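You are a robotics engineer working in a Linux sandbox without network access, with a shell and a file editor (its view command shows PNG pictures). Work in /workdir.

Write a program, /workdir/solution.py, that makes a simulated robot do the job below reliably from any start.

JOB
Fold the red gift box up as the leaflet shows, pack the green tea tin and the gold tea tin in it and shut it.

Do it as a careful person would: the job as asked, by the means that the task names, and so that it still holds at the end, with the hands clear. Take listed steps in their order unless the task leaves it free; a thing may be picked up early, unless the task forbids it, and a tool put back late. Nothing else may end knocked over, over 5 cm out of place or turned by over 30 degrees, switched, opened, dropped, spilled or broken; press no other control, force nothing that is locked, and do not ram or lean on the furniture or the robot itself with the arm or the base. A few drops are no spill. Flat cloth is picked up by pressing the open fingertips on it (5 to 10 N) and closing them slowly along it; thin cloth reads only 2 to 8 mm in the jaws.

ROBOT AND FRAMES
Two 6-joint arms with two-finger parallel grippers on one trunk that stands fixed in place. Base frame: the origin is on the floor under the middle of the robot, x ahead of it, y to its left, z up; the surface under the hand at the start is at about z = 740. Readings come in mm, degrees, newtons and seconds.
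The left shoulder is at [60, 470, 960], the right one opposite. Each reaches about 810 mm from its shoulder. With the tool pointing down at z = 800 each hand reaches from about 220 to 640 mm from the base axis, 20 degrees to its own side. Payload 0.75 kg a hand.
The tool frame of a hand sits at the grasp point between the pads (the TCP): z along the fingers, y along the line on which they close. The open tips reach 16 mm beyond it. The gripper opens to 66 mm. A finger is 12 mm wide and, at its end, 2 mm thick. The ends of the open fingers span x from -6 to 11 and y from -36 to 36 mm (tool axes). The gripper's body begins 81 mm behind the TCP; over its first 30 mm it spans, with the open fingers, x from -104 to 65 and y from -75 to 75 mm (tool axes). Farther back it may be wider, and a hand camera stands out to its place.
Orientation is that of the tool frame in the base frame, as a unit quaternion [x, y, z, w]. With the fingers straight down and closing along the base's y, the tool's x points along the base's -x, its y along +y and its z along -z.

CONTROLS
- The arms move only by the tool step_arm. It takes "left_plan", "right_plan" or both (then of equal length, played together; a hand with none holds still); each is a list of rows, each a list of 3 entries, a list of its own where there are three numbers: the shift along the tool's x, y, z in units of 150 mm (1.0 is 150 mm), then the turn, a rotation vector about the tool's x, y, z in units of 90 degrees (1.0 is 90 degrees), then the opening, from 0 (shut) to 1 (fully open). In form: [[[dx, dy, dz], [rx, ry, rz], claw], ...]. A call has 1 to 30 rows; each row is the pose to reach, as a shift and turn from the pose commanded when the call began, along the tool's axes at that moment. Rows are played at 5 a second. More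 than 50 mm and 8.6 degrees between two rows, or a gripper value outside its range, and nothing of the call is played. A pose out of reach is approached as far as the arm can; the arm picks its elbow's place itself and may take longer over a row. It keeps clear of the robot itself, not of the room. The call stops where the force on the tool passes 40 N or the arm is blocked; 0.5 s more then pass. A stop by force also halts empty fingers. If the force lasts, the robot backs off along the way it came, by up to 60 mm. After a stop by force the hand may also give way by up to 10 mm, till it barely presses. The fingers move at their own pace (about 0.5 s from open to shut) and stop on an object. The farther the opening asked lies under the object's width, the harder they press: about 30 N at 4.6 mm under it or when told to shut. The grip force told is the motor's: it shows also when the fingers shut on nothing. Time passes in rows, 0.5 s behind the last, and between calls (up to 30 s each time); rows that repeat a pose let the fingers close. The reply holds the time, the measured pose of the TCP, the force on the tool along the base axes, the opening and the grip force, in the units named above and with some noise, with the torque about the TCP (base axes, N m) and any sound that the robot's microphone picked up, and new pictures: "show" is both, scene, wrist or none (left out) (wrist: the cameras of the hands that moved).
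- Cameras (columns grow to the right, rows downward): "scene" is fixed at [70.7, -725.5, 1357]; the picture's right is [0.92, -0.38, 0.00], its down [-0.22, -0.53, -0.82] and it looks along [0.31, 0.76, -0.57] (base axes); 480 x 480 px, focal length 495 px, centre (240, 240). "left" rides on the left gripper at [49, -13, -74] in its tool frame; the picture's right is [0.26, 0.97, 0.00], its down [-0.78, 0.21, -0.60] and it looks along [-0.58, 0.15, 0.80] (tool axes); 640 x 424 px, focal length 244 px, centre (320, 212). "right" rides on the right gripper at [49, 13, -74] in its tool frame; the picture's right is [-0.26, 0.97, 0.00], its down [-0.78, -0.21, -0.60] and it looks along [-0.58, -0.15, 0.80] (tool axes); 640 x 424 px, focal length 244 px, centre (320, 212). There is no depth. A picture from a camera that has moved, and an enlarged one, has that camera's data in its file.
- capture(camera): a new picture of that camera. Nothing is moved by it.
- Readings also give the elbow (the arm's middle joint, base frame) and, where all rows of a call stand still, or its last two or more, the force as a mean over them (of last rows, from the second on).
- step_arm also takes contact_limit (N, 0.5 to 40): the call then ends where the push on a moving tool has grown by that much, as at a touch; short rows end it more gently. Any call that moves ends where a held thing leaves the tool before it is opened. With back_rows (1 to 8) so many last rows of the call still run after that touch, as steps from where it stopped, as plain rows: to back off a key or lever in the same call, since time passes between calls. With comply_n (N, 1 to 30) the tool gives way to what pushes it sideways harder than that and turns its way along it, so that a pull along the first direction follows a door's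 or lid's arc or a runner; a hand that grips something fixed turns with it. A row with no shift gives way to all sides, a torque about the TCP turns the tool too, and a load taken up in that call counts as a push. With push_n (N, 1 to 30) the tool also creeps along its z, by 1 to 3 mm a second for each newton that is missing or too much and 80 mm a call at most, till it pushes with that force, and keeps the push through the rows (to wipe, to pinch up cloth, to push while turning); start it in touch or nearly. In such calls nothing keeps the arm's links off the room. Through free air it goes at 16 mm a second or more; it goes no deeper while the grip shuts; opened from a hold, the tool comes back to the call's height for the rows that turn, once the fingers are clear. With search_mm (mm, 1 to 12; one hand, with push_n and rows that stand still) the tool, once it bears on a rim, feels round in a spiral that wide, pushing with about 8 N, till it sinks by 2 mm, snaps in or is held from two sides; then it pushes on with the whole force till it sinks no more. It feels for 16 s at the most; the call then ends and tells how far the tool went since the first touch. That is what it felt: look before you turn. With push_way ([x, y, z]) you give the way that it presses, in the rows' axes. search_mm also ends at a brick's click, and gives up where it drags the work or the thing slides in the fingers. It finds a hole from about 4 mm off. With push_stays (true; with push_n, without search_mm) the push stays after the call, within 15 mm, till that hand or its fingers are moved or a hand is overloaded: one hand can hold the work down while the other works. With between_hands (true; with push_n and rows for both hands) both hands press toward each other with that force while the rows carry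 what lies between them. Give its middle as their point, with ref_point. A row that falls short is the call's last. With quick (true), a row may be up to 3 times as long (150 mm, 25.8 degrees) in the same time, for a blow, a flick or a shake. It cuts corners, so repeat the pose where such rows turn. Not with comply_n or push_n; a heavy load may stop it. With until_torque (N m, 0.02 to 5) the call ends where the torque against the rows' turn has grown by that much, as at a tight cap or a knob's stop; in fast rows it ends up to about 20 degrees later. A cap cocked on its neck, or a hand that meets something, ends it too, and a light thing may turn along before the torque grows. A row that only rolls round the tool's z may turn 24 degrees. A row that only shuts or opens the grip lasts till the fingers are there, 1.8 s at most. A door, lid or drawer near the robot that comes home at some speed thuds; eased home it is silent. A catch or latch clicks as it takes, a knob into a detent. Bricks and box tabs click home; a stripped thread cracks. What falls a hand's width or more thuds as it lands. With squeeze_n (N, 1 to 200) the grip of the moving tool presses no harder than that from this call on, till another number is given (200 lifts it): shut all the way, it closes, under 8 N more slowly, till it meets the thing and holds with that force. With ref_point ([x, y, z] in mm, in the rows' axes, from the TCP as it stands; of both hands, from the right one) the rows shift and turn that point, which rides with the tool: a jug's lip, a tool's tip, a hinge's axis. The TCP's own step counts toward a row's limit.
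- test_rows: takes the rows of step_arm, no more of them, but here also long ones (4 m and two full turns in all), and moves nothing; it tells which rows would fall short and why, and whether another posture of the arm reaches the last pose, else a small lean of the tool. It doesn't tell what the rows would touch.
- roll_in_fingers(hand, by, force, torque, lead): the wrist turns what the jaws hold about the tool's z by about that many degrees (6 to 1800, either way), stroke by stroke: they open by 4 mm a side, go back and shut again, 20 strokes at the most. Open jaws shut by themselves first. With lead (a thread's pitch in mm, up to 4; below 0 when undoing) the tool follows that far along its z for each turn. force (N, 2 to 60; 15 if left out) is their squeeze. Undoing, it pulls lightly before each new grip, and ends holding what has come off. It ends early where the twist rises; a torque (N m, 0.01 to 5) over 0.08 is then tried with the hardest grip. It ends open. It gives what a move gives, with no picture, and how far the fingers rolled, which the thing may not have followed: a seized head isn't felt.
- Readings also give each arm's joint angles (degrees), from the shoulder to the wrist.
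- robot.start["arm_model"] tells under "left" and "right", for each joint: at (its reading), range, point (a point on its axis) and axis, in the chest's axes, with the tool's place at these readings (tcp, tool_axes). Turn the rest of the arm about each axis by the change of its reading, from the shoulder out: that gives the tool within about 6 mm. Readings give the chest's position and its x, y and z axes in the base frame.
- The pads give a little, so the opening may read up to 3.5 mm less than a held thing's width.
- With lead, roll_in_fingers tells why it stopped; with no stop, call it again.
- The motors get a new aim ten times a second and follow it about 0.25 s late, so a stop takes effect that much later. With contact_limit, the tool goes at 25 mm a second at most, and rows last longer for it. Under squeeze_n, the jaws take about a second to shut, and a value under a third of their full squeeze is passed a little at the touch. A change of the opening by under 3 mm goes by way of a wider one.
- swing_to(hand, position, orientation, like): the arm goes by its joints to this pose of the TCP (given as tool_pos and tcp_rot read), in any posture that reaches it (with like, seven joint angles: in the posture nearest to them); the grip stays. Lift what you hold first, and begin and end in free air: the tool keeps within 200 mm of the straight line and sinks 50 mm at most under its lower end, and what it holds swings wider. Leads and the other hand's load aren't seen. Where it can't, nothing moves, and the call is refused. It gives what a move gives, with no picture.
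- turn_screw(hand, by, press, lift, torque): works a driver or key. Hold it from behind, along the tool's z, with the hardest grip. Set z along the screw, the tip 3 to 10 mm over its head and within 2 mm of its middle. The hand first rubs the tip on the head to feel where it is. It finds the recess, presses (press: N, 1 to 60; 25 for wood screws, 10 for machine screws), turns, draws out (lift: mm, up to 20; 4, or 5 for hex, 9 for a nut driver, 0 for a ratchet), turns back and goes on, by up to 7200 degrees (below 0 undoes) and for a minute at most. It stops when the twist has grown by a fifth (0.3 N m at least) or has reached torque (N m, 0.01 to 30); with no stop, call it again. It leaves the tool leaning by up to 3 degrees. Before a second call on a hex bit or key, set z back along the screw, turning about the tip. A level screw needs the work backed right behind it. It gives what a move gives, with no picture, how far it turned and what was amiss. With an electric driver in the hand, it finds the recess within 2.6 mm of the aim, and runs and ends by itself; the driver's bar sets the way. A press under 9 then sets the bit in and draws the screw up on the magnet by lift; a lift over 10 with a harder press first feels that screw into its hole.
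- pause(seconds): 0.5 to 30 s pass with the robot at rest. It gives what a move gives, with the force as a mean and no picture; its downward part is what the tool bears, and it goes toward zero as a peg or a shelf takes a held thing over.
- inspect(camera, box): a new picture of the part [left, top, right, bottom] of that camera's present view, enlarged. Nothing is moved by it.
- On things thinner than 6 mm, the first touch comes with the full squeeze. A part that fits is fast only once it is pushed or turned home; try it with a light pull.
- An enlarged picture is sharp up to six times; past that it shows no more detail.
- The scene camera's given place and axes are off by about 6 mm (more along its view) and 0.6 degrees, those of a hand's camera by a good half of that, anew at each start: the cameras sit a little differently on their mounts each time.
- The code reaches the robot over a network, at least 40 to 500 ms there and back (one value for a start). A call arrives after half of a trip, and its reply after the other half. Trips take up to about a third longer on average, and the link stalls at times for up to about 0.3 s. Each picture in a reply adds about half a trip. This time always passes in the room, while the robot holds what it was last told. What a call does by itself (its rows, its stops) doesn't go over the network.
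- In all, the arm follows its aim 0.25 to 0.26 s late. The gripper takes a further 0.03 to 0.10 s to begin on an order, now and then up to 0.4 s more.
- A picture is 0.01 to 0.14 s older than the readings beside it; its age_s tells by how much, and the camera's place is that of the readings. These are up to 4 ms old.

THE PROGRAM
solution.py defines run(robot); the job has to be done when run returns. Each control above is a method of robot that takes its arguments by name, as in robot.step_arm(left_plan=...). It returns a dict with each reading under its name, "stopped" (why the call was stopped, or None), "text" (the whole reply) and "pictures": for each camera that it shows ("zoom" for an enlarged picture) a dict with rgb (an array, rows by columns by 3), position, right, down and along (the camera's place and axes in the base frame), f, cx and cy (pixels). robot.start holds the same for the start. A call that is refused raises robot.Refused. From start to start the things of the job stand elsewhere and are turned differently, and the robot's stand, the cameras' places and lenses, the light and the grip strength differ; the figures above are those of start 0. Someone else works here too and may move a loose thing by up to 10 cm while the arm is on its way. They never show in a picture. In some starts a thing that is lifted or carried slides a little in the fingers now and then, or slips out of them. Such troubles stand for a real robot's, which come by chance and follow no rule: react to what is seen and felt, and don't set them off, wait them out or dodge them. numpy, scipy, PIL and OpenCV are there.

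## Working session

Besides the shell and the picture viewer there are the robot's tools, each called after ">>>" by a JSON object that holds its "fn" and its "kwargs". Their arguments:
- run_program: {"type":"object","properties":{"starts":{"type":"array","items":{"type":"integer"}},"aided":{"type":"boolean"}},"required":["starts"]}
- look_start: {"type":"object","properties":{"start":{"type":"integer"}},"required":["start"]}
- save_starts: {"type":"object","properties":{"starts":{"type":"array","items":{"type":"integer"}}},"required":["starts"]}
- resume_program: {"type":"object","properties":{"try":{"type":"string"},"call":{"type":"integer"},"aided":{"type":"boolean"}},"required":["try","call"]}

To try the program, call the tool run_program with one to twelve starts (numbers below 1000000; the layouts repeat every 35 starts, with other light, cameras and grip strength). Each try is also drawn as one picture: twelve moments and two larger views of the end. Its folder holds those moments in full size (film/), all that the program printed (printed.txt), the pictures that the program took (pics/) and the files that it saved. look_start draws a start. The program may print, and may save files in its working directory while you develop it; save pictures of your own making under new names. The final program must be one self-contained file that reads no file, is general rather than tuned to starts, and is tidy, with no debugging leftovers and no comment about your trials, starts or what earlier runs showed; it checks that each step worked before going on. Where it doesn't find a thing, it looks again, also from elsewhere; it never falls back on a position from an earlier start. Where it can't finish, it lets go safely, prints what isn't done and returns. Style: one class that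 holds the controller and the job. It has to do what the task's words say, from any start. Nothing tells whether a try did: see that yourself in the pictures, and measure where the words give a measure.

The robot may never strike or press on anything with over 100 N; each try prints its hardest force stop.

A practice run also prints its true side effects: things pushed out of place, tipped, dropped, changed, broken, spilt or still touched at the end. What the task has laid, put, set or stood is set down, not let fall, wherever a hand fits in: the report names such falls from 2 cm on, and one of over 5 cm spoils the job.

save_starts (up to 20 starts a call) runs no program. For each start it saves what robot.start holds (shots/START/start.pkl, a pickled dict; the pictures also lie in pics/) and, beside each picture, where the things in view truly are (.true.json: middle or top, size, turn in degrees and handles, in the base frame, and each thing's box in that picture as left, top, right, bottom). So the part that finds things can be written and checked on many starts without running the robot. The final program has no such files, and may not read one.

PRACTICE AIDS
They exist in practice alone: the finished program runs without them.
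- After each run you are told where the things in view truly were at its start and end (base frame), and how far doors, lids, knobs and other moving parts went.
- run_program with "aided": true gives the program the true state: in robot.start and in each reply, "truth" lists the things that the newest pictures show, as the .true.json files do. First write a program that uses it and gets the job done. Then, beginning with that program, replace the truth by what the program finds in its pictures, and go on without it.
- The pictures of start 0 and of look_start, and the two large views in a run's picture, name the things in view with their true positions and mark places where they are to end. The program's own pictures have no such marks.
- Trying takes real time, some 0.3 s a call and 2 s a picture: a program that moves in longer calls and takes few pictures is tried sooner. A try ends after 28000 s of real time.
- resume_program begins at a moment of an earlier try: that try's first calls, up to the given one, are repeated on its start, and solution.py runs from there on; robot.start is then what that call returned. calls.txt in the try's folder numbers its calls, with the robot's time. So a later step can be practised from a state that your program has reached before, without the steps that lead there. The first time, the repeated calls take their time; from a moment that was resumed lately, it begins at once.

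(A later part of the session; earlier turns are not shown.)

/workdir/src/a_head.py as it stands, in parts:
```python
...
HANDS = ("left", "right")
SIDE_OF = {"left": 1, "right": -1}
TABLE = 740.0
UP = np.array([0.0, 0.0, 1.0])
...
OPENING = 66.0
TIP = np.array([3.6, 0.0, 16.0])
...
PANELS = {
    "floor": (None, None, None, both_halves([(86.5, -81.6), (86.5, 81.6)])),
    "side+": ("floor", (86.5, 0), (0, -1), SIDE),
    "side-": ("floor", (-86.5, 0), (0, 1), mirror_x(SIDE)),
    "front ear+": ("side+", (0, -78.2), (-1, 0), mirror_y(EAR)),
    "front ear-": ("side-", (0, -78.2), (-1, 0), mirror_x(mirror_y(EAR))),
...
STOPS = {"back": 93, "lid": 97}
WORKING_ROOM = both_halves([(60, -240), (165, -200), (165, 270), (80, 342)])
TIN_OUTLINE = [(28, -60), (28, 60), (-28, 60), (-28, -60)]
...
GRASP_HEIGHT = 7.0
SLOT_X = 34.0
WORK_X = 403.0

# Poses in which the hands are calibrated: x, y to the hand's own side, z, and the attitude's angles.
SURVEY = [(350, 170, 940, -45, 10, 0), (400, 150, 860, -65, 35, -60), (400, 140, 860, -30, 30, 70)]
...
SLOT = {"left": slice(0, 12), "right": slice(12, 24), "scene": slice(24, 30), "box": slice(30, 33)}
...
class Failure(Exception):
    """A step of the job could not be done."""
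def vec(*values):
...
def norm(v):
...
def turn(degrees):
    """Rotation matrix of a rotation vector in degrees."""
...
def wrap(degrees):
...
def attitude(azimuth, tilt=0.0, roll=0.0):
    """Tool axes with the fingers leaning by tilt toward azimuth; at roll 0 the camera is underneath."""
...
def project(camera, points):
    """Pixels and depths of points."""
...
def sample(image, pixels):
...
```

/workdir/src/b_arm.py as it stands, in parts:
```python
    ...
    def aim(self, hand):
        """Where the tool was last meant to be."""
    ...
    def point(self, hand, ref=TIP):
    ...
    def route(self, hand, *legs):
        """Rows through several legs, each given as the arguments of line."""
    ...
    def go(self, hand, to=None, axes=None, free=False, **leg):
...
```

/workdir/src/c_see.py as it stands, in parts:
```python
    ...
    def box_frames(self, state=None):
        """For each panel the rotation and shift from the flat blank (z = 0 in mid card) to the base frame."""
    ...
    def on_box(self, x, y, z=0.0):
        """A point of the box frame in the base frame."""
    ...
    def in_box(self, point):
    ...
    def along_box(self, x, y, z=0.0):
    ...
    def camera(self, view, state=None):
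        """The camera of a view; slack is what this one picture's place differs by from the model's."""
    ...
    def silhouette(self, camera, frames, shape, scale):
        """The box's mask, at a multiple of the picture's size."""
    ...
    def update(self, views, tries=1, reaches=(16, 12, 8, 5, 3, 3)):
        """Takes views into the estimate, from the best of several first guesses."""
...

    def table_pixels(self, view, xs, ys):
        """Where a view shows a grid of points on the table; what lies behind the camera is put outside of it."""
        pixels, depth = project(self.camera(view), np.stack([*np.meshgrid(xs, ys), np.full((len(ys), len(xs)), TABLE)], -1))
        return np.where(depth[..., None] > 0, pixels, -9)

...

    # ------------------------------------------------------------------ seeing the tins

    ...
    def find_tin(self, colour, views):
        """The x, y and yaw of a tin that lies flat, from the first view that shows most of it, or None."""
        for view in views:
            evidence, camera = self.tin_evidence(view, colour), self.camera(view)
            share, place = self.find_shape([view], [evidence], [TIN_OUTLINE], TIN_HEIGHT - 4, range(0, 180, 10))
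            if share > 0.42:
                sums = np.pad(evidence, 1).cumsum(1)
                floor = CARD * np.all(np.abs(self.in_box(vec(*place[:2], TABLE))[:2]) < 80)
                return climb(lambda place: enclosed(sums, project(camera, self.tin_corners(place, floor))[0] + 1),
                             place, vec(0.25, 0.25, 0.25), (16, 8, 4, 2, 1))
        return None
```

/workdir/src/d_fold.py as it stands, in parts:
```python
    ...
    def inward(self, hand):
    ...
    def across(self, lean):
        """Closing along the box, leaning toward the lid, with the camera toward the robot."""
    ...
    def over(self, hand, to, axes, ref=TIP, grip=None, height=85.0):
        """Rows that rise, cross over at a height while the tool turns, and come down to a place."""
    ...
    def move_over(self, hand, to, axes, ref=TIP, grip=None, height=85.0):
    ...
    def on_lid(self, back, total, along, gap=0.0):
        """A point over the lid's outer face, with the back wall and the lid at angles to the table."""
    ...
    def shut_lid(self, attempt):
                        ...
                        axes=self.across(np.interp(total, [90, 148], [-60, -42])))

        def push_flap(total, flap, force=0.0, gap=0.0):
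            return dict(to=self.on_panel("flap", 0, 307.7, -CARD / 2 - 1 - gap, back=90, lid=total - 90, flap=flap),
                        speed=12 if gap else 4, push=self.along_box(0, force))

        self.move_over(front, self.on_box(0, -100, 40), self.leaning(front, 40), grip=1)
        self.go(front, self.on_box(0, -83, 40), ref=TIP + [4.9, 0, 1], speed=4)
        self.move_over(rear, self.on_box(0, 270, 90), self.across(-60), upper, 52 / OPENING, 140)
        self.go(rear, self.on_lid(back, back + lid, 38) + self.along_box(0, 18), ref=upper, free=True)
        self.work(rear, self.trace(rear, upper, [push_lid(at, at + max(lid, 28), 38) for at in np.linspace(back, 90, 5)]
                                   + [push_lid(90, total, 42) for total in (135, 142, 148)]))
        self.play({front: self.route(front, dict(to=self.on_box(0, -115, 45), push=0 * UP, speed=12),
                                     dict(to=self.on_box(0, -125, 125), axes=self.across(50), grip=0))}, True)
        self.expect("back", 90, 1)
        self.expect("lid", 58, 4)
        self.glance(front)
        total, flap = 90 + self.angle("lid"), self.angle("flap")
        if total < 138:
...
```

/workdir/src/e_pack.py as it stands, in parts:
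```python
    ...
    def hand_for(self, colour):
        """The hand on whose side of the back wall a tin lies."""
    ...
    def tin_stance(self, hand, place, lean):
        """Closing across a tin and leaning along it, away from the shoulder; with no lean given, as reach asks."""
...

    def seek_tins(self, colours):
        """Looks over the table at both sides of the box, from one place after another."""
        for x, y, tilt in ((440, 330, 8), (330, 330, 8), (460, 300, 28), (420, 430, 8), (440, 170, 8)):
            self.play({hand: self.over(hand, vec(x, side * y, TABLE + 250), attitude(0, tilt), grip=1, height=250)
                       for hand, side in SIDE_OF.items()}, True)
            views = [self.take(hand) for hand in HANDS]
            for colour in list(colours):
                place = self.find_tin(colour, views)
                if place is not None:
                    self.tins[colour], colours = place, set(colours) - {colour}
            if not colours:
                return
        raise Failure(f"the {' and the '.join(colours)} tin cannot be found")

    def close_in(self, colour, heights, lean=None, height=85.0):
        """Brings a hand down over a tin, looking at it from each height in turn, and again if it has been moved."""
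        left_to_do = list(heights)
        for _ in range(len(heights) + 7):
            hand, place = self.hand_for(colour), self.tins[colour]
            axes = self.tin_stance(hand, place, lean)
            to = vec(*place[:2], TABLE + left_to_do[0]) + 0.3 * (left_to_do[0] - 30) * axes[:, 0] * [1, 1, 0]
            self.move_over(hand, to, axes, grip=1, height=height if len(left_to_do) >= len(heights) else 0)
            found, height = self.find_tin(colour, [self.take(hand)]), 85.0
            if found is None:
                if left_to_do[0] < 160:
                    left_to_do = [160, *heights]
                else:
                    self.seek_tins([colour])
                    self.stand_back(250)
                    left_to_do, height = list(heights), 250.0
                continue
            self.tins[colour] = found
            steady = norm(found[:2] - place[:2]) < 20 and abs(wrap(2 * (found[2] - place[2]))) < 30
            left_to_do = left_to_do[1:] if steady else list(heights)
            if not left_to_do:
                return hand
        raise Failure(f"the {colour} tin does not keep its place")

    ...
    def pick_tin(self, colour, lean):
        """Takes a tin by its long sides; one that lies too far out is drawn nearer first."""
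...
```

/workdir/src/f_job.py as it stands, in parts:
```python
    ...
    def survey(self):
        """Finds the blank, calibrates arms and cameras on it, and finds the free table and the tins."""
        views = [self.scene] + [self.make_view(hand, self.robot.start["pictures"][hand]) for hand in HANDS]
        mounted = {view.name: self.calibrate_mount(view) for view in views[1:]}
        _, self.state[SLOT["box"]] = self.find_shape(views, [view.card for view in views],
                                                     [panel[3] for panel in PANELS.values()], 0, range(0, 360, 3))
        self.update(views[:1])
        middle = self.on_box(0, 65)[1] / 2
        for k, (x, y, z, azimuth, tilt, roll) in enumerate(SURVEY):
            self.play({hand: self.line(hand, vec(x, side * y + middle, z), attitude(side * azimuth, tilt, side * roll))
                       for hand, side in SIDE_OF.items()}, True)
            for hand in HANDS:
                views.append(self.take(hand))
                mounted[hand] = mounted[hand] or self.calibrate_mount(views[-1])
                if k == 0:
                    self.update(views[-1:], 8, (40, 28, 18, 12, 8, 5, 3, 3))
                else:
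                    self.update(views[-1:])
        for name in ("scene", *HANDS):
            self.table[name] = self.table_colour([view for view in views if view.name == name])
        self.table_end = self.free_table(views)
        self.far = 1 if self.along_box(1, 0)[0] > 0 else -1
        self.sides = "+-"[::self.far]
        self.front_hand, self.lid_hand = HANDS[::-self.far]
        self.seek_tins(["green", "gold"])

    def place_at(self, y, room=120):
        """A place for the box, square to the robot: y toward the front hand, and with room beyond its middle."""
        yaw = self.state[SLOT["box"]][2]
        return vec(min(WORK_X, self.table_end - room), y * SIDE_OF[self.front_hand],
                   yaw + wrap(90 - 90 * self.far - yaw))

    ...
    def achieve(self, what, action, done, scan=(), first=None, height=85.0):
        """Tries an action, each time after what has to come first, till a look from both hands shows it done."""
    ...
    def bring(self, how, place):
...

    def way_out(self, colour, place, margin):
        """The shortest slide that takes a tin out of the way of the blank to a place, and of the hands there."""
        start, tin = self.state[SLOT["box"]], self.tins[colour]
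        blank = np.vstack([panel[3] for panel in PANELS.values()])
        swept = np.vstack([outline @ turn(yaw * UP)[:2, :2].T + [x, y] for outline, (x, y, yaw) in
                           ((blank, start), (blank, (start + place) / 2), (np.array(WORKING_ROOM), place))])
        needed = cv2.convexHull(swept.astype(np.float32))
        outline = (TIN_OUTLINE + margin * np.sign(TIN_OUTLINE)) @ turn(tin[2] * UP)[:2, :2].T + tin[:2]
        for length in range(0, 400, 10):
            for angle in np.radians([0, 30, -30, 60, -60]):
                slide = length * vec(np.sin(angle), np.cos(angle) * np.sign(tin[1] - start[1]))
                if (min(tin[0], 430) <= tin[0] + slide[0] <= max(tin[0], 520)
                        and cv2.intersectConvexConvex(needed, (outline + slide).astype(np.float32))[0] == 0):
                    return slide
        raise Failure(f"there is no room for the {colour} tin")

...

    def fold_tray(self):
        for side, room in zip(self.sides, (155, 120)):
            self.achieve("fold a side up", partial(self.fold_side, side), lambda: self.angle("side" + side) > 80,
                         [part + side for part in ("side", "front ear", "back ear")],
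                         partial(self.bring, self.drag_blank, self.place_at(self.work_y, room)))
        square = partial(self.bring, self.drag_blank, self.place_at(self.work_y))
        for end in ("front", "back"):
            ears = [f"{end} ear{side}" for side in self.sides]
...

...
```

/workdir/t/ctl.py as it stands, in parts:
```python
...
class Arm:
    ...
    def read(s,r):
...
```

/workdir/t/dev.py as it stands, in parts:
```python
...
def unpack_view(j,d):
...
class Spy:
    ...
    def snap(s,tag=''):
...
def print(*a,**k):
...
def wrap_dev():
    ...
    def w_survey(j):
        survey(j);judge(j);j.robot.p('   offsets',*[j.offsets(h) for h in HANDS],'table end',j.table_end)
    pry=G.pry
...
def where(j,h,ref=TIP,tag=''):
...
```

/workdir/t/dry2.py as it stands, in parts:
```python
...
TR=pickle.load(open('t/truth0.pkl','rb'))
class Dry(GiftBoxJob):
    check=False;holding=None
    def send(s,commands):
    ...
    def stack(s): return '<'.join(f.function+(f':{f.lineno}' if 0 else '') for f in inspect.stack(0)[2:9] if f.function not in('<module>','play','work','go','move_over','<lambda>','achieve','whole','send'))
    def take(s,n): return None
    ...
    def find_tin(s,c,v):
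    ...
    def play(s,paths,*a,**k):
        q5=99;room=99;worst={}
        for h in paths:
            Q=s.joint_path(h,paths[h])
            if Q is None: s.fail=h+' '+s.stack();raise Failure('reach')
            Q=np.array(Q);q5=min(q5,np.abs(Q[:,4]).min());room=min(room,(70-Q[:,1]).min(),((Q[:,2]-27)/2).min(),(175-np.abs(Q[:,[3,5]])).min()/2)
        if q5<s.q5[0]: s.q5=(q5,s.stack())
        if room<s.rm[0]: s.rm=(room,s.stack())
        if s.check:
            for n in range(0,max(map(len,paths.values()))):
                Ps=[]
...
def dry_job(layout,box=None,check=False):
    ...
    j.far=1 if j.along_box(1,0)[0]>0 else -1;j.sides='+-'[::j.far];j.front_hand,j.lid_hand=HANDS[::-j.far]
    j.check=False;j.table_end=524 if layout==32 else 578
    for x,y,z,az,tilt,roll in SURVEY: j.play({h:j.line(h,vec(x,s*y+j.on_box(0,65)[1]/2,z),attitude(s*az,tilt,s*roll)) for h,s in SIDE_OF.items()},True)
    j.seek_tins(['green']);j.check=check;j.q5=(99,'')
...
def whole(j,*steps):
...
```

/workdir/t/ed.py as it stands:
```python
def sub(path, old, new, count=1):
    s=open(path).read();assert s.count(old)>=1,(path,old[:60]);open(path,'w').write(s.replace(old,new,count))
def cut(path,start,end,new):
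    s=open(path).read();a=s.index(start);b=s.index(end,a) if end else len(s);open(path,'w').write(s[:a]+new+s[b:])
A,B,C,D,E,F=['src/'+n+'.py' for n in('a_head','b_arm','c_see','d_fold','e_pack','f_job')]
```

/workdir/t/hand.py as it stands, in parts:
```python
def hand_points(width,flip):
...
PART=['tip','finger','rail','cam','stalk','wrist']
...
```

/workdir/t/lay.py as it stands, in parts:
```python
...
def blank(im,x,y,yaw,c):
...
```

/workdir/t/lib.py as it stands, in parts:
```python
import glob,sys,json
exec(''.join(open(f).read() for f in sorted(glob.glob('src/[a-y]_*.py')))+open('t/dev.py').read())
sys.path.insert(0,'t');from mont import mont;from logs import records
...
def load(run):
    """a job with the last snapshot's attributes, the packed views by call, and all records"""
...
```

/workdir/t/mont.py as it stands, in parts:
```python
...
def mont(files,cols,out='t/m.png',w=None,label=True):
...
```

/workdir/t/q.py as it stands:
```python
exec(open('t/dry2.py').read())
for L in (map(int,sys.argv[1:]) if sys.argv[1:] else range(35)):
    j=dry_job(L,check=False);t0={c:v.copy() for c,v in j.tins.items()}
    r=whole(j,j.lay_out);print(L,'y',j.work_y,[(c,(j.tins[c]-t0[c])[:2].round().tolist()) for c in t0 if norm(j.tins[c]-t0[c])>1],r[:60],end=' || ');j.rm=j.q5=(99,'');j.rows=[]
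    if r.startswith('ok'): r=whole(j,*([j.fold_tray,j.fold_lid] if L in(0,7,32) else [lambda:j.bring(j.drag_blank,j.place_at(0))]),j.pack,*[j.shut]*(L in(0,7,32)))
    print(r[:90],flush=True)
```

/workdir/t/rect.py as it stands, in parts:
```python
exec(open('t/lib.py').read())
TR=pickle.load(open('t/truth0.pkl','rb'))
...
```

View /workdir/t/m.png

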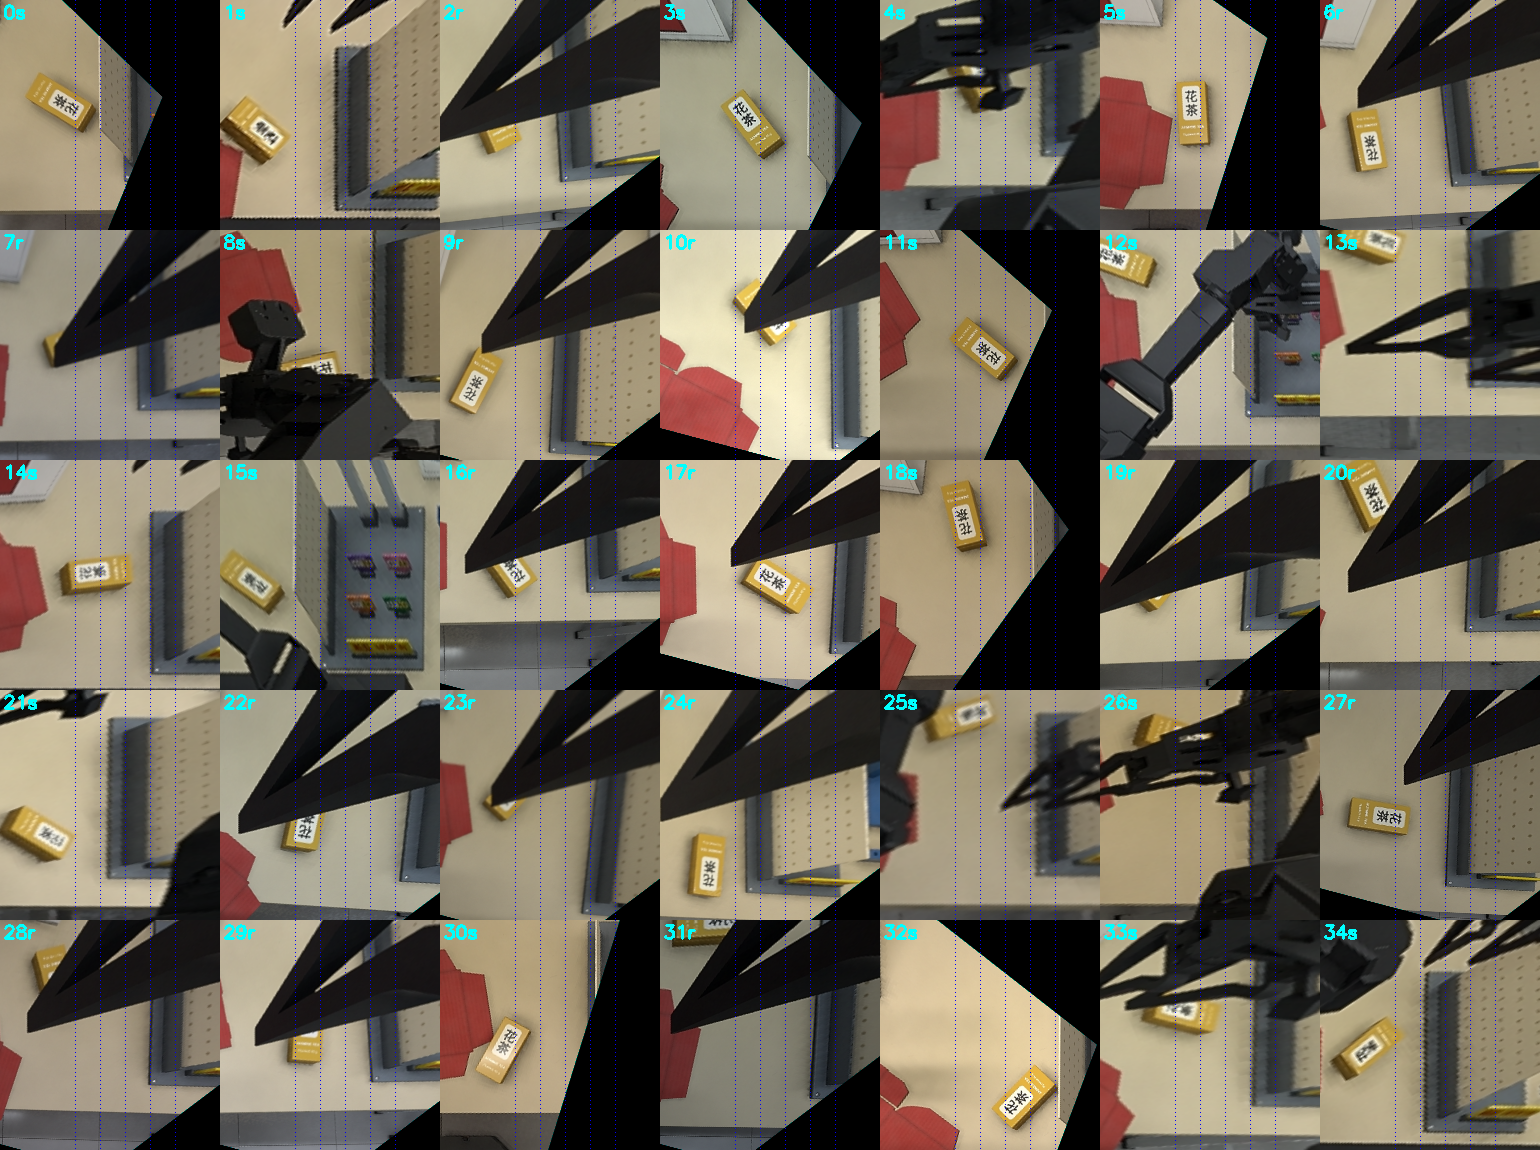

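```bash
cd /workdir; cat t/hand.py; python3 - <<'EOF'
exec(open('t/ed.py').read())
cut(C,'    def table_pixels(','    # ------------------------------------------------------------------ seeing the tins','''    def on_map(self, view, image):
        """An image of a view, laid out on the map of the table."""
        pixels, depth = project(self.camera(view), MAP)
        return sample(image.astype(np.float32), np.where(depth[..., None] > 0, pixels, -9))

    def table_colour(self, views):
        """The logarithm of the table's colour, as the views of one camera show it round the blank."""
        middle = (np.abs(MAP[..., 0] - 445) < 65) & (np.abs(MAP[..., 1]) < 360)
        colours = [self.on_map(view, view.rgb)[middle & (self.on_map(view, (view.bright > 80) & (view.red < 0.2)) == 1)]
                   for view in views]
        return np.log(np.median(np.vstack(colours), 0) + 8)

    def free_table(self, views):
        """The map of where any view shows the table's colour, the blank or a tin."""
        free = False
        for view in views:
            camera, (red, _, blue) = self.camera(view), (np.log(view.rgb + 8) - self.table[view.name]).transpose(2, 0, 1)
            shown = self.silhouette(camera, self.box_frames(), red.shape, 1)
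            shown |= (view.bright > 80) & (view.red < 0.2) & (red - blue > -0.13)
            free |= self.on_map(view, shown) > 0.5
        for place in self.tins.values():
            free |= self.footprint(place, 10)
        return cv2.morphologyEx(free.astype(np.uint8), cv2.MORPH_CLOSE, np.ones((3, 3), np.uint8)) > 0

    @staticmethod
    def footprint(place, margin):
        """The map of what a tin covers, with a margin."""
        own = (MAP - vec(*place[:2], TABLE)) @ turn(place[2] * UP)
        return np.all(np.abs(own[..., :2]) < np.max(TIN_OUTLINE, 0) + margin, -1)

''')
sub(A,'WORK_X = 403.0\n','WORK_X = 403.0\nMAP = np.stack(np.meshgrid(np.arange(200, 720, 4), np.arange(-640, 640, 4), [TABLE]), -1)[:, :, 0]\n')
EOF
cat > t/ft.py <<'EOF'
exec(open('t/lib.py').read())
ims=[]
for run in sys.argv[1:]:
    j,V,R=load(run);snap=[r for r in R if r[1]=='snap'][0];j.__dict__.update(pickle.loads(snap[2]));j.table={}
    views=[unpack_view(j,V[k]) for k in sorted(V)[:8]]
    for name in HANDS: j.table[name]=j.table_colour([v for v in views if v.name==name])
    f=j.free_table(views);im=np.repeat((f.T[::-1,::-1]*255).astype('u1')[...,None],3,2);im=cv2.resize(im,None,fx=2,fy=2,interpolation=0)
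    for y in range(-600,601,100): im[::4,int((636-y)/2)]=(0,0,255)
    for x in range(300,701,100): im[int((716-x)/2),::4]=(0,0,255)
    cv2.putText(im,run,(3,18),0,.6,(255,0,0),2);ims.append(im)
mont(ims,3,w=500)
EOF
python3 t/ft.py 059_start22 059_start25 059_start32 059_start1 055_start16 059_start20 059_start9 059_start8 055_start7 055_start13 055_start0 055_start4
```

```text
def hand_points(width,flip):
    P=[]
    for s in(1,-1):
        for z,x0,x1,y0,y1 in[(17,-1.3,8.5,0,2),(7,-5,11.5,0,6),(-5,-10,15,0,11.5),(-18,-15,19,0,17),(-30,-20,22,0,22),(-42,-24,26,1,24),(-55,-28,30,2,26),(-68,-22,22,4,26)]:
            P+=[(x,s*(width/2+y),z,0 if z>-20 else 1) for x in np.linspace(x0,x1,4) for y in(y0,y1)]
    for (x0,x1,y0,y1,z0,z1,k) in[(-38,27,-78,78,-105,-80,2),(45,64,-13*flip-8,-13*flip+8,-98,-75,3),(-62,-38,-15,15,-135,-118,4),(-40,40,-35,35,-200,-105,5)]:
        P+=[(x,y,z,k) for x in np.linspace(x0,x1,int((x1-x0)/12)+2) for y in np.linspace(y0,y1,int((y1-y0)/10)+2) for z in np.linspace(z0,z1,3)]
    ring=[(-99,-96),(-106,-99),(-112,-103),(-121,-125),(-78,-144),(-62,-110),(-80,-103)]
    P+=[(x,y,z,4) for x,z in ring for y in np.linspace(-30,30,7)]
    return np.array(P,float)
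PART=['tip','finger','rail','cam','stalk','wrist']
def clearance(j,h,at,ax,grip):
    H=hand_points(66*grip,SIDE_OF[h]);P=at+H[:,:3]@ax.T;out={}
    far=H[:,3]>0
    k=np.argmin(np.where(far,P[:,2],1e9));out['table',PART[int(H[k,3])]]=P[k,2]-TABLE
    for n,(A,t) in j.box_frames().items():
        L=(P-t)@A;c=np.array(PANELS[n][3]);lo,hi=c.min(0),c.max(0)
        d=np.linalg.norm(np.c_[np.maximum(np.maximum(lo-L[:,:2],L[:,:2]-hi),0),np.maximum(abs(L[:,2])-1.4,0)],axis=1)
        for part in range(1,6):
            m=H[:,3]==part;out[n,PART[part]]=d[m].min()
    return out,P
```

View /workdir/t/m.png

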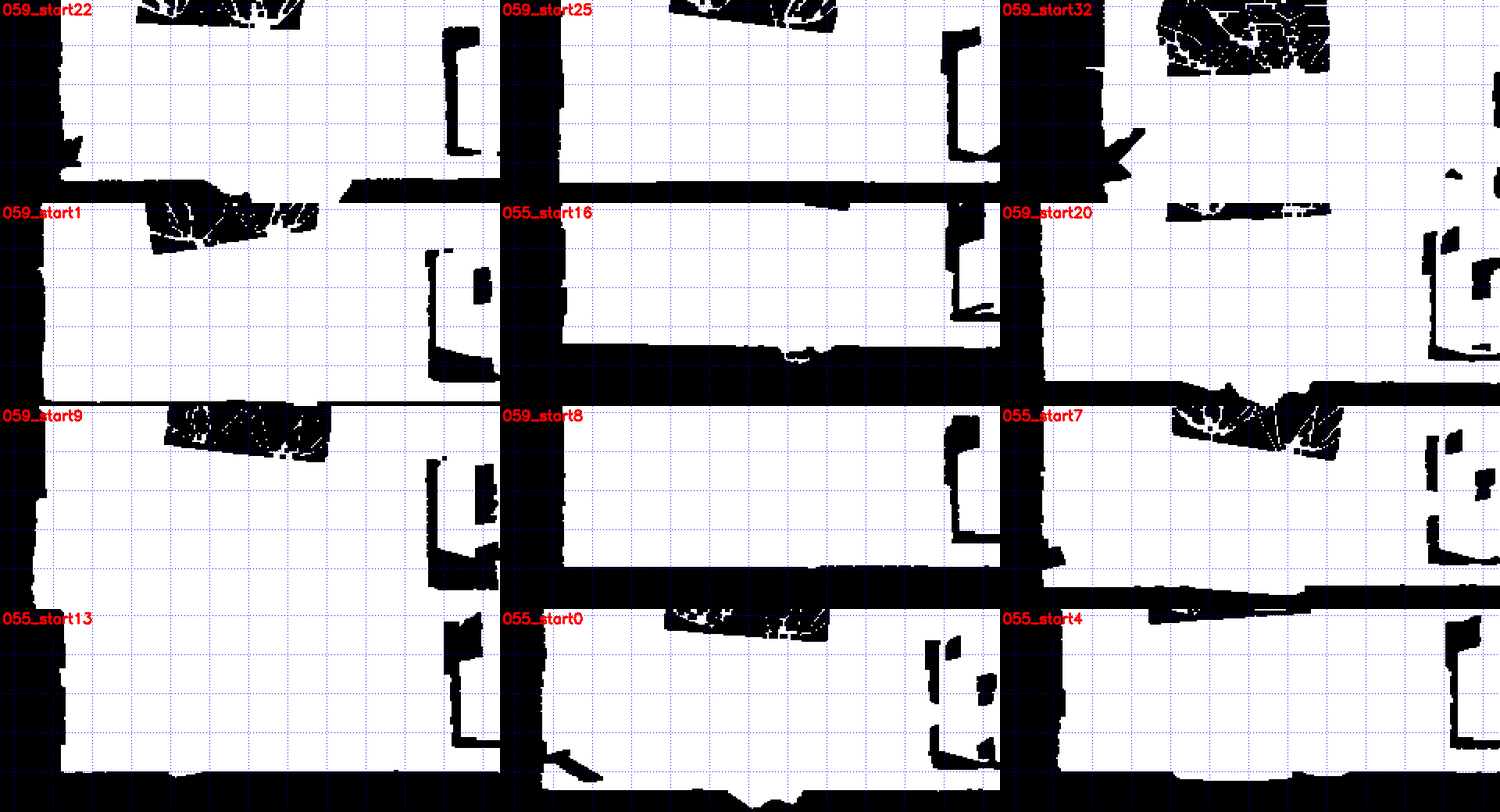

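```bash
cd /workdir && python3 - <<'EOF'
exec(open('t/ed.py').read())
sub(F,'''        for name in ("scene", *HANDS):
            self.table[name] = self.table_colour([view for view in views if view.name == name])
        self.table_end = self.free_table(views)
''','''        for hand in HANDS:
            self.table[hand] = self.table_colour([view for view in views if view.name == hand])
''')
sub(F,'''        self.seek_tins(["green", "gold"])
''','''        self.free = self.free_table(views[3:] + self.seek_tins(["green", "gold"]))
''')
sub(F,'''        yaw = self.state[SLOT["box"]][2]
        return vec(min(WORK_X, self.table_end - room), y''','''        yaw, xs = self.state[SLOT["box"]][2], MAP[0, :, 0]
        taken = (self.free[np.abs(MAP[:, 0, 1]) < 240].mean(0) < 0.9) & (xs > 510)
        return vec(min(WORK_X, xs[taken].min(initial=xs[-1]) - room), y''')
cut(E,'    def seek_tins(','    def close_in(','''    def seek_tins(self, colours):
        """Looks over the table at both sides of the box, from one place after another; gives the views taken."""
        views = []
        for x, y, tilt in ((440, 330, 8), (330, 330, 8), (460, 300, 28), (420, 430, 8), (440, 170, 8)):
            self.play({hand: self.over(hand, vec(x, side * y, TABLE + 250), attitude(0, tilt), grip=1, height=250)
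                       for hand, side in SIDE_OF.items()}, True)
            views += [self.take(hand) for hand in HANDS]
            for colour in list(colours):
                place = self.find_tin(colour, views[-2:])
                if place is not None:
                    self.tins[colour], colours = place, set(colours) - {colour}
            if not colours:
                return views
        raise Failure(f"the {' and the '.join(colours)} tin cannot be found")

''')
cut(F,'    def way_out(','    def fold_tray(','''    def in_way(self, tin, place, margin=0):
        """Whether a tin lies in the way of the blank to a place, or of the hands there."""
        start, blank = self.state[SLOT["box"]], np.vstack([panel[3] for panel in PANELS.values()])
        swept = np.vstack([outline @ turn(yaw * UP)[:2, :2].T + [x, y] for outline, (x, y, yaw) in
                           ((blank, start), (blank, (start + place) / 2), (np.array(WORKING_ROOM), place))])
        outline = (TIN_OUTLINE + margin * np.sign(TIN_OUTLINE)) @ turn(tin[2] * UP)[:2, :2].T + tin[:2]
        return cv2.intersectConvexConvex(cv2.convexHull(swept.astype(np.float32)), outline.astype(np.float32))[0] > 0

    def way_out(self, colour, place):
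        """The least move of a tin that takes it out of the blank's way and leaves the hand room round it."""
        tin, shoulder = self.tins[colour], self.arms[self.hand_for(colour)].points[0][:2]
        moves = [vec(x, y, yaw) for x in range(-60, 220, 10) for y in range(-160, 161, 10)
                 for yaw in (0, wrap(180 - 2 * tin[2]) / 2) if 330 < norm(tin[:2] + [x, y] - shoulder) < 520]
        moves = [move for move in sorted(moves, key=norm) if not self.in_way(tin + move, place, 10)]
        for margin in (40, 30, 20):
            for move in moves:
                if all(self.free[self.footprint(tin + part * move, part * margin)].all() for part in (1, 0.5)):
                    return move
        raise Failure(f"there is no room for the {colour} tin")

    def clear_tin(self, colour, place):
        """Takes a tin in the fingers and sets it down out of the blank's way."""
        hand = self.pick_tin(colour, 12)
        to, (at, axes) = self.tins[colour] + self.way_out(colour, place), self.aim(hand)
        spot = vec(*to[:2], TABLE + GRASP_HEIGHT)
        self.play({hand: self.route(hand, dict(to=at + axes @ TIP + 8 * UP, speed=4),
                                    dict(to=spot + 8 * UP, axes=self.tin_stance(hand, to, 12), speed=10),
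                                    dict(to=spot, speed=4), dict(rows=2))})
        self.go(hand, grip=1, rows=4)
        self.tins[colour] = to
        self.close_in(colour, [90])

    def lay_out(self):
        """Brings the blank to where both hands reach all of it; tins in its way are set aside first."""
        def bother(y):
            return sum(self.in_way(tin, self.place_at(y, 155)) * (1 - 0.001 * y * self.inward(self.hand_for(colour)) * -1)
                       for colour, tin in self.tins.items())

        self.work_y = min((30, 40, 20, 10, 0), key=bother)
        place = self.place_at(self.work_y, 155)
        for colour in self.tins:
            self.achieve(f"clear the {colour} tin away", lambda attempt: self.clear_tin(colour, place),
                         lambda: not self.in_way(self.tins[colour], place))
        self.bring(self.drag_blank, place)

''')
sub(F,'''            return sum(self.in_way(tin, self.place_at(y, 155)) * (1 - 0.001 * y * self.inward(self.hand_for(colour)) * -1)
                       for colour, tin in self.tins.items())
''','''            place = self.place_at(y, 155)
            return sum(1000 - abs(tin[1] - place[1]) for tin in self.tins.values() if self.in_way(tin, place))
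''')
# the rear hand comes down close behind the lid
sub(D,'''        self.move_over(rear, self.on_box(0, 270, 90), self.across(-60), upper, 52 / OPENING, 140)
        self.go(rear, self.on_lid(back, back + lid, 38) + self.along_box(0, 18), ref=upper, free=True)
''','''        near = [self.on_lid(back, back + lid, along) + self.along_box(0, gap) for along, gap in ((153, 35), (38, 18))]
        self.move_over(rear, near[0], self.across(-60), upper, 52 / OPENING)
        self.go(rear, near[1], ref=upper, free=True)
''')
sub('t/dev.py',"'table end',j.table_end)","'table end',j.place_at(0,200)[0]+200)")
s=open('t/dry2.py').read()
s=s.replace("j.table_end=524 if layout==32 else 578\n","""j.edge=EDGE[layout];X,Y=MAP[...,0],MAP[...,1]
    j.free=(Y>j.edge)&(Y<j.edge+1000)&(X>240)&~((X>(524 if layout==32 else 590))&(abs(Y-j.edge-560)<230))
""").replace("class Dry(","EDGE=[-448,-430,-440,-532,-524,-560,-462,-476,-506,-420,-540,-545,-492,-498,-502,-404,-494,-540,-535,-486,-490,-416,-564,-486,-372,-512,-500,-446,-498,-498,-520,-504,-590,-504,-410]\nclass Dry(")
s=s.replace("        if s.check:\n","""        for h in paths:
            if h=='right' and hasattr(s,'edge'):
                for r in paths[h]:
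                    H=hand_points(66*r[2],-1);P=r[0]+H[:,:3]@r[1].T
                    d=np.hypot(np.maximum(abs(P[:,1]-s.edge+28)-2,0),np.maximum(P[:,2]-878,0))
                    if d.min()<s.pan[0]: s.pan=(d.min(),PART[int(H[d.argmin(),3])]+' '+s.stack())
        if s.check:
""").replace("check=False;holding=None","check=False;holding=None;pan=(999,'')")
open('t/dry2.py','w').write(s)
open('t/q.py','w').write('''exec(open('t/dry2.py').read())
for L in (map(int,sys.argv[1:]) if sys.argv[1:] else range(35)):
    j=dry_job(L,check=False);t0={c:v.copy() for c,v in j.tins.items()};j.pan=(999,'')
    r=whole(j,j.lay_out);print(L,'y',j.work_y,*[(j.tins[c]-t0[c]).round() for c in t0 if norm(j.tins[c]-t0[c])>1],r[:10] if r[0]=='o' else r,f'pan {j.pan[0]:.0f}',j.pan[1][:22]*(j.pan[0]<40),end=' || ');j.rm=j.q5=(99,'');j.rows=[];j.pan=(999,'')
    W=L in(24,9,32)
    if r.startswith('ok'): r=whole(j,*([j.fold_tray,j.fold_lid] if W else [lambda:j.bring(j.drag_blank,j.place_at(0))]),j.pack,*[j.shut]*W)
    print(r[:10] if r[0]=='o' else r,f'q5 {j.q5[0]:.0f} pan {j.pan[0]:.0f}',j.pan[1][:30]*(j.pan[0]<40),flush=True)
''')
EOF
(python3 t/q.py $(seq 0 19) > /tmp/a.txt 2>&1 & python3 t/q.py $(seq 20 34) > /tmp/b.txt 2>&1; wait); cat /tmp/a.txt /tmp/b.txt | cut -c1-200
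```

```text
Traceback (most recent call last):
  File "/workdir/t/q.py", line 4, in <module>
    r=whole(j,j.lay_out);print(L,'y',j.work_y,*[(j.tins[c]-t0[c]).round() for c in t0 if norm(j.tins[c]-t0[c])>1],r[:10] if r[0]=='o' else r,f'pan {j.pan[0]:.0f}',j.pan[1][:22]*(j.pan[0]<40),end=' || 
                                                                                                                                                                   ~~~~~~~~~~~~~^^~~~~~~~~~~~~
TypeError: can't multiply sequence by non-int of type 'numpy.bool'
Traceback (most recent call last):
  File "/workdir/t/q.py", line 4, in <module>
    r=whole(j,j.lay_out);print(L,'y',j.work_y,*[(j.tins[c]-t0[c]).round() for c in t0 if norm(j.tins[c]-t0[c])>1],r[:10] if r[0]=='o' else r,f'pan {j.pan[0]:.0f}',j.pan[1][:22]*(j.pan[0]<40),end=' || 
                                                                                                                                                                   ~~~~~~~~~~~~~^^~~~~~~~~~~~~
TypeError: can't multiply sequence by non-int of type 'numpy.bool'
```

```bash
cd /workdir && sed -i 's/\*(j.pan\[0\]<40)/*int(j.pan[0]<40)/g' t/q.py; (python3 t/q.py $(seq 0 19) > /tmp/a.txt 2>&1 & python3 t/q.py $(seq 20 34) > /tmp/b.txt 2>&1; wait); cat /tmp/a.txt /tmp/b.txt | cut -c1-200
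```

```text
0 y 40 [  0. -20. -58.] ok room 11 pan 44  || ok room 11 q5 27 pan 49 
1 y 40 [  0. -80. -48.] ok room 23 pan 29 rail clear_tin<lay_out || ok room 10 q5 10 pan 29 rail pick_tin<pack_tin<pack
2 y 40 [  0. -40. -19.] ok room 16 pan 39 rail clear_tin<lay_out || ok room 11 q5 7 pan 39 rail pick_tin<pack_tin<pack
3 y 0 [ 0. 20.  0.] ok room 24 pan 101  || ok room 10 q5 22 pan 61 
4 y 30 ok room 23 pan 120  || ok room 10 q5 18 pan 89 
5 y 30 ok room 20 pan 152  || ok room 10 q5 19 pan 108 
6 y 40 [  0. -30.  -6.] ok room 10 pan 69  || ok room 11 q5 22 pan 56 
7 y 20 ok room 20 pan 156  || ok room 11 q5 24 pan 72 
8 y 40 [  0. -30.  76.] ok room 18 pan 68  || ok room 10 q5 19 pan 74 
9 y 0 [ 0.  0. 25.] ok room 19 pan 86  || ok room 7  q5 17 pan 47 
10 y 30 ok room 16 pan 134  || ok room 11 q5 32 pan 71 
11 y 20 ok room 21 pan 130  || ok room 11 q5 26 pan 80 
12 y 30 ok room 19 pan 94  || ok room 10 q5 18 pan 72 
13 y 30 ok room 9  pan 98  || ok room 10 q5 13 pan 76 
14 y 30 ok room 23 pan 101  || ok room 10 q5 14 pan 61 
15 y 40 [130. -80. -54.] ok room 7  pan 13 rail clear_tin<lay_out || ok room 11 q5 13 pan 13 rail pick_tin<pack_tin<pack
16 y 40 [ 10. -30.   0.] ok room 11 pan 73  || ok room 11 q5 27 pan 70 
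17 y 30 ok room 22 pan 134  || ok room 10 q5 14 pan 61 
18 y 30 ok room 23 pan 130  || ok room 11 q5 25 pan 83 
19 y 40 [  0. -20.  41.] ok room 13 pan 85  || ok room 10 q5 22 pan 68 
20 y 40 [-21. -60.   0.] ok room 16 pan 100  || ok room 10 q5 32 pan 71 
21 y 40 [  0. -60. -60.] ok room 15 pan 23 rail clear_tin<lay_out || ok room 11 q5 20 pan 23 rail pick_tin<pack_tin<pack
22 y 40 [  0. -30.   7.] ok room 23 pan 161  || ok room 11 q5 4 pan 126 
23 y 40 [  0. -10.  37.] ok room 21 pan 90  || ok room 11 q5 20 pan 68 
Could not clear the gold tin away at this try: there is no room for the gold tin.
Traceback (most recent call last):
  File "<string>", line 1304, in achieve
  File "<string>", line 1358, in <lambda>
  File "<string>", line 1340, in clear_tin
  File "<string>", line 1335, in way_out
Failure: there is no room for the gold tin

During handling of the above exception, another exception occurred:

Traceback (most recent call last):
  File "/workdir/t/q.py", line 4, in <module>
    r=whole(j,j.lay_out);print(L,'y',j.work_y,*[(j.tins[c]-t0[c]).round() for c in t0 if norm(j.tins[c]-t0[c])>1],r[:10] if r[0]=='o' else r,f'pan {j.pan[0]:.0f}',j.pan[1][:22]*int(j.pan[0]<40),end=' 
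  File "<string>", line 71, in whole
  File "<string>", line 1358, in lay_out
  File "<string>", line 1308, in achieve
  File "<string>", line 28, in withdraw
AttributeError: 'Dry' object has no attribute 'fail'
```

```bash
cd /workdir && python3 - <<'EOF'
exec(open('t/ed.py').read())
sub(A,'[(60, -240), (165, -200), (165, 270), (80, 342)]','[(60, -240), (165, -200), (165, 150), (133, 269), (70, 338)]')
sub(F,'''        raise Failure(f"there is no room for the {colour} tin")
''','''        return None
''')
sub(F,'''leaves the hand room round it."""''','''leaves the hand room, or None."""''')
sub(F,'''        to, (at, axes) = self.tins[colour] + self.way_out(colour, place), self.aim(hand)
''','''        move = self.way_out(colour, place)
        if move is None:
            raise Failure(f"there is no room for the {colour} tin")
        to, (at, axes) = self.tins[colour] + move, self.aim(hand)
''')
sub(F,'''            return sum(1000 - abs(tin[1] - place[1]) for tin in self.tins.values() if self.in_way(tin, place))
''','''            moves = [self.way_out(colour, place) for colour, tin in self.tins.items() if self.in_way(tin, place)]
            return sum(1000 if move is None else 100 + norm(move) for move in moves) + 120 * (y > 40)
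''')
sub(F,'min((30, 40, 20, 10, 0), key=bother)','min((30, 40, 20, 10, 0, 52), key=bother)')
EOF
(python3 t/q.py 0 1 2 9 15 20 21 > /tmp/a.txt 2>&1 & python3 t/q.py $(seq 24 34) > /tmp/b.txt 2>&1; wait); cat /tmp/a.txt /tmp/b.txt | cut -c1-200
```

```text
0 y 40 [  0. -10. -58.] ok room 11 pan 50  || ok room 11 q5 27 pan 50 
1 y 40 [  0. -70. -48.] ok room 23 pan 39 rail clear_tin<lay_out || ok room 10 q5 10 pan 39 rail pick_tin<pack_tin<pack
2 y 40 [  0. -30. -19.] ok room 16 pan 49  || ok room 11 q5 7 pan 46 
9 y 0 [ 0.  0. 25.] ok room 19 pan 86  || ok room 7  q5 17 pan 47 
15 y 20 [120. -50.   0.] ok room 7  pan 36 rail clear_tin<lay_out || ok room 11 q5 13 pan 35 rail close_in<pick_tin<pack_ti
20 y 40 [-11. -50.   0.] ok room 16 pan 100  || ok room 10 q5 32 pan 71 
21 y 40 [  0. -60. -60.] ok room 15 pan 23 rail clear_tin<lay_out || ok room 11 q5 20 pan 23 rail pick_tin<pack_tin<pack
Could not move the box at this try: reach.
24 y 40 [200. -20.   5.] FAIL right hold<drag_blank<bring<lay_out right hold<drag_blank<bring<lay_out pan 0 rail clear_tin<lay_out || FAIL right hold<drag_blank<bring<lay_out right hold<drag_blank<bri
25 y 30 ok room 18 pan 110  || ok room 10 q5 21 pan 86 
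26 y 30 ok room 10 pan 100  || ok room 10 q5 20 pan 78 
27 y 30 ok room 21 pan 119  || ok room 10 q5 14 pan 35 cam close_in<pick_tin<pack_tin
28 y 40 ok room 19 pan 106  || ok room 11 q5 32 pan 76 
29 y 30 ok room 20 pan 167  || ok room 10 q5 19 pan 82 
30 y 30 [  0. -20.  29.] ok room 19 pan 105  || ok room 11 q5 23 pan 90 
31 y 30 ok room 19 pan 103  || ok room 11 q5 16 pan 81 
32 y 0 [20. 20. 42.] ok room 16 pan 85  || ok room 10 q5 15 pan 36 stalk pick_tin<pack_tin<pack
33 y 40 [ 20. -30.   0.] ok room 24 pan 84  || ok room 10 q5 25 pan 68 
34 y 40 [  0. -30.  50.] ok room 19 pan 16 rail clear_tin<lay_out || ok room 11 q5 13 pan 16 rail pick_tin<pack_tin<pack
```

```bash
cd /workdir && python3 - <<'EOF'
exec(open('t/ed.py').read())
cut(F,'    def way_out(','        to, (at, axes) = self.tins','''    def way_out(self, colour, place):
        """The bother of a tin's least move out of the blank's way that leaves the hand room, and that move."""
        tin, shoulder = self.tins[colour], self.arms[self.hand_for(colour)].points[0][:2]
        moves = [vec(x, y, yaw) for x in range(-60, 240, 10) for y in range(-160, 161, 10)
                 for yaw in (0, wrap(180 - 2 * tin[2]) / 2) if 330 < norm(tin[:2] + [x, y] - shoulder) < 550]
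        moves = [move for move in sorted(moves, key=norm) if not self.in_way(tin + move, place, 10)]
        for margin in (44, 38, 32, 26):
            for move in moves:
                if all(self.free[self.footprint(tin + part * move, part * margin)].all() for part in (1, 0.5)):
                    return norm(move) + 20 * (49 - margin), move
        return np.inf, None

    def clear_tin(self, colour, place):
        """Takes a tin in the fingers and sets it down out of the blank's way."""
        hand = self.pick_tin(colour, 12)
        _, move = self.way_out(colour, place)
        if move is None:
            raise Failure(f"there is no room for the {colour} tin")
''')
sub(F,'''            moves = [self.way_out(colour, place) for colour, tin in self.tins.items() if self.in_way(tin, place)]
            return sum(1000 if move is None else 100 + norm(move) for move in moves) + 120 * (y > 40)
''','''            return 130 * (y > 40) + sum(self.way_out(colour, place)[0] for colour, tin in self.tins.items()
                                        if self.in_way(tin, place))
''')
EOF
cat > t/q4.py <<'EOF'
exec(open('t/dry2.py').read())
j=dry_job(24);P=j.play
def play(paths,*a,**k):
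    try: P(paths,*a,**k);print(j.stack()[:40],j.arms['right'].q.round(),j.in_box(j.point('right')))
    except Failure: print('FAIL',[(r[0].round(),) for r in paths['right'][::4]]);raise
j.play=play
print(whole(j,j.lay_out))
EOF
python3 t/q4.py | tail -8;  (time python3 t/q.py 0 1 2 15 21 34 32) 2>&1 | cut -c1-200
```

```text
clear_tin<lay_out [19. 46. 78. -6. 45. 23.] [-83.5 501.4   7. ]
close_in<clear_tin<lay_out [18. 30. 92. -0. 38. -0.] [-67.7 507.1  90. ]
stand_back<lay_out [34. 21. 98. 47. 46. 95.] [ 91.8 293.4 170. ]
hold<drag_blank<bring<lay_out [34. 21. 98. 47. 46. 95.] [ 91.8 293.4 170. ]
hold<drag_blank<bring<lay_out [34. 21. 98. 47. 46. 95.] [ 91.8 293.4 170. ]
FAIL [(array([ 410., -102.,  920.]),), (array([ 411., -102.,  920.]),), (array([ 413., -101.,  921.]),), (array([ 413., -100.,  922.]),), (array([429., -71., 912.]),), (array([457., -16., 890.]),), (array([483.,  40., 867.]),), (array([508.,  93., 844.]),), (array([508.,  93., 784.]),)]
Could not move the box at this try: reach.
FAIL right hold<drag_blank<bring right hold<drag_blank<bring
0 y 40 [  0. -10. -58.] ok room 11 pan 50  || ok room 11 q5 27 pan 50 
1 y 40 [  0. -70. -48.] ok room 23 pan 39 rail clear_tin<lay_out || ok room 10 q5 10 pan 39 rail pick_tin<pack_tin<pack
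2 y 40 [  0. -30. -19.] ok room 16 pan 49  || ok room 11 q5 7 pan 46 
15 y 40 [130. -10.   0.] ok room 7  pan 48  || ok room 11 q5 13 pan 36 stalk stand_back<bring
21 y 40 [  0. -60. -60.] ok room 15 pan 23 rail clear_tin<lay_out || ok room 11 q5 20 pan 23 rail pick_tin<pack_tin<pack
34 y 40 [130. -20.  50.] ok room 19 pan 26 rail clear_tin<lay_out || ok room 11 q5 13 pan 26 rail pick_tin<pack_tin<pack
32 y 0 [20. 20. 42.] ok room 16 pan 85  || ok room 10 q5 15 pan 36 stalk pick_tin<pack_tin<pack

real	2m5.028s
user	2m3.656s
sys	0m0.233s
```

```bash
cd /workdir && cat > t/q4.py <<'EOF'
exec(open('t/dry2.py').read())
j=dry_job(24);R=j.room
def room(h,ax,sp):
    r=R(h,ax,sp);print(h,[s.round()[:2] for s in sp],round(r));return r
j.room=room
print(whole(j,j.lay_out))
EOF
python3 t/q4.py | tail -13
```

```text
left [array([518., 361.]), array([460., 280.]), array([403., 200.])] -99
left [array([518., 361.]), array([460., 280.]), array([403., 200.])] -99
right [array([508.,  91.]), array([456.,  11.]), array([403., -70.])] -99
right [array([508.,  91.]), array([456.,  11.]), array([403., -70.])] -99
right [array([508.,  91.]), array([456.,  11.]), array([403., -70.])] -99
right [array([506.,  41.]), array([455., -39.]), array([ 403., -120.])] -99
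right [array([506.,  41.]), array([455., -39.]), array([ 403., -120.])] -99
right [array([506.,  41.]), array([455., -39.]), array([ 403., -120.])] -99
right [array([505.,  -9.]), array([454., -89.]), array([ 403., -170.])] -99
right [array([505.,  -9.]), array([454., -89.]), array([ 403., -170.])] -99
right [array([505.,  -9.]), array([454., -89.]), array([ 403., -170.])] -99
Could not move the box at this try: reach.
FAIL right hold<drag_blank<bring<lay_out right hold<drag_blank<bring<lay_out
```

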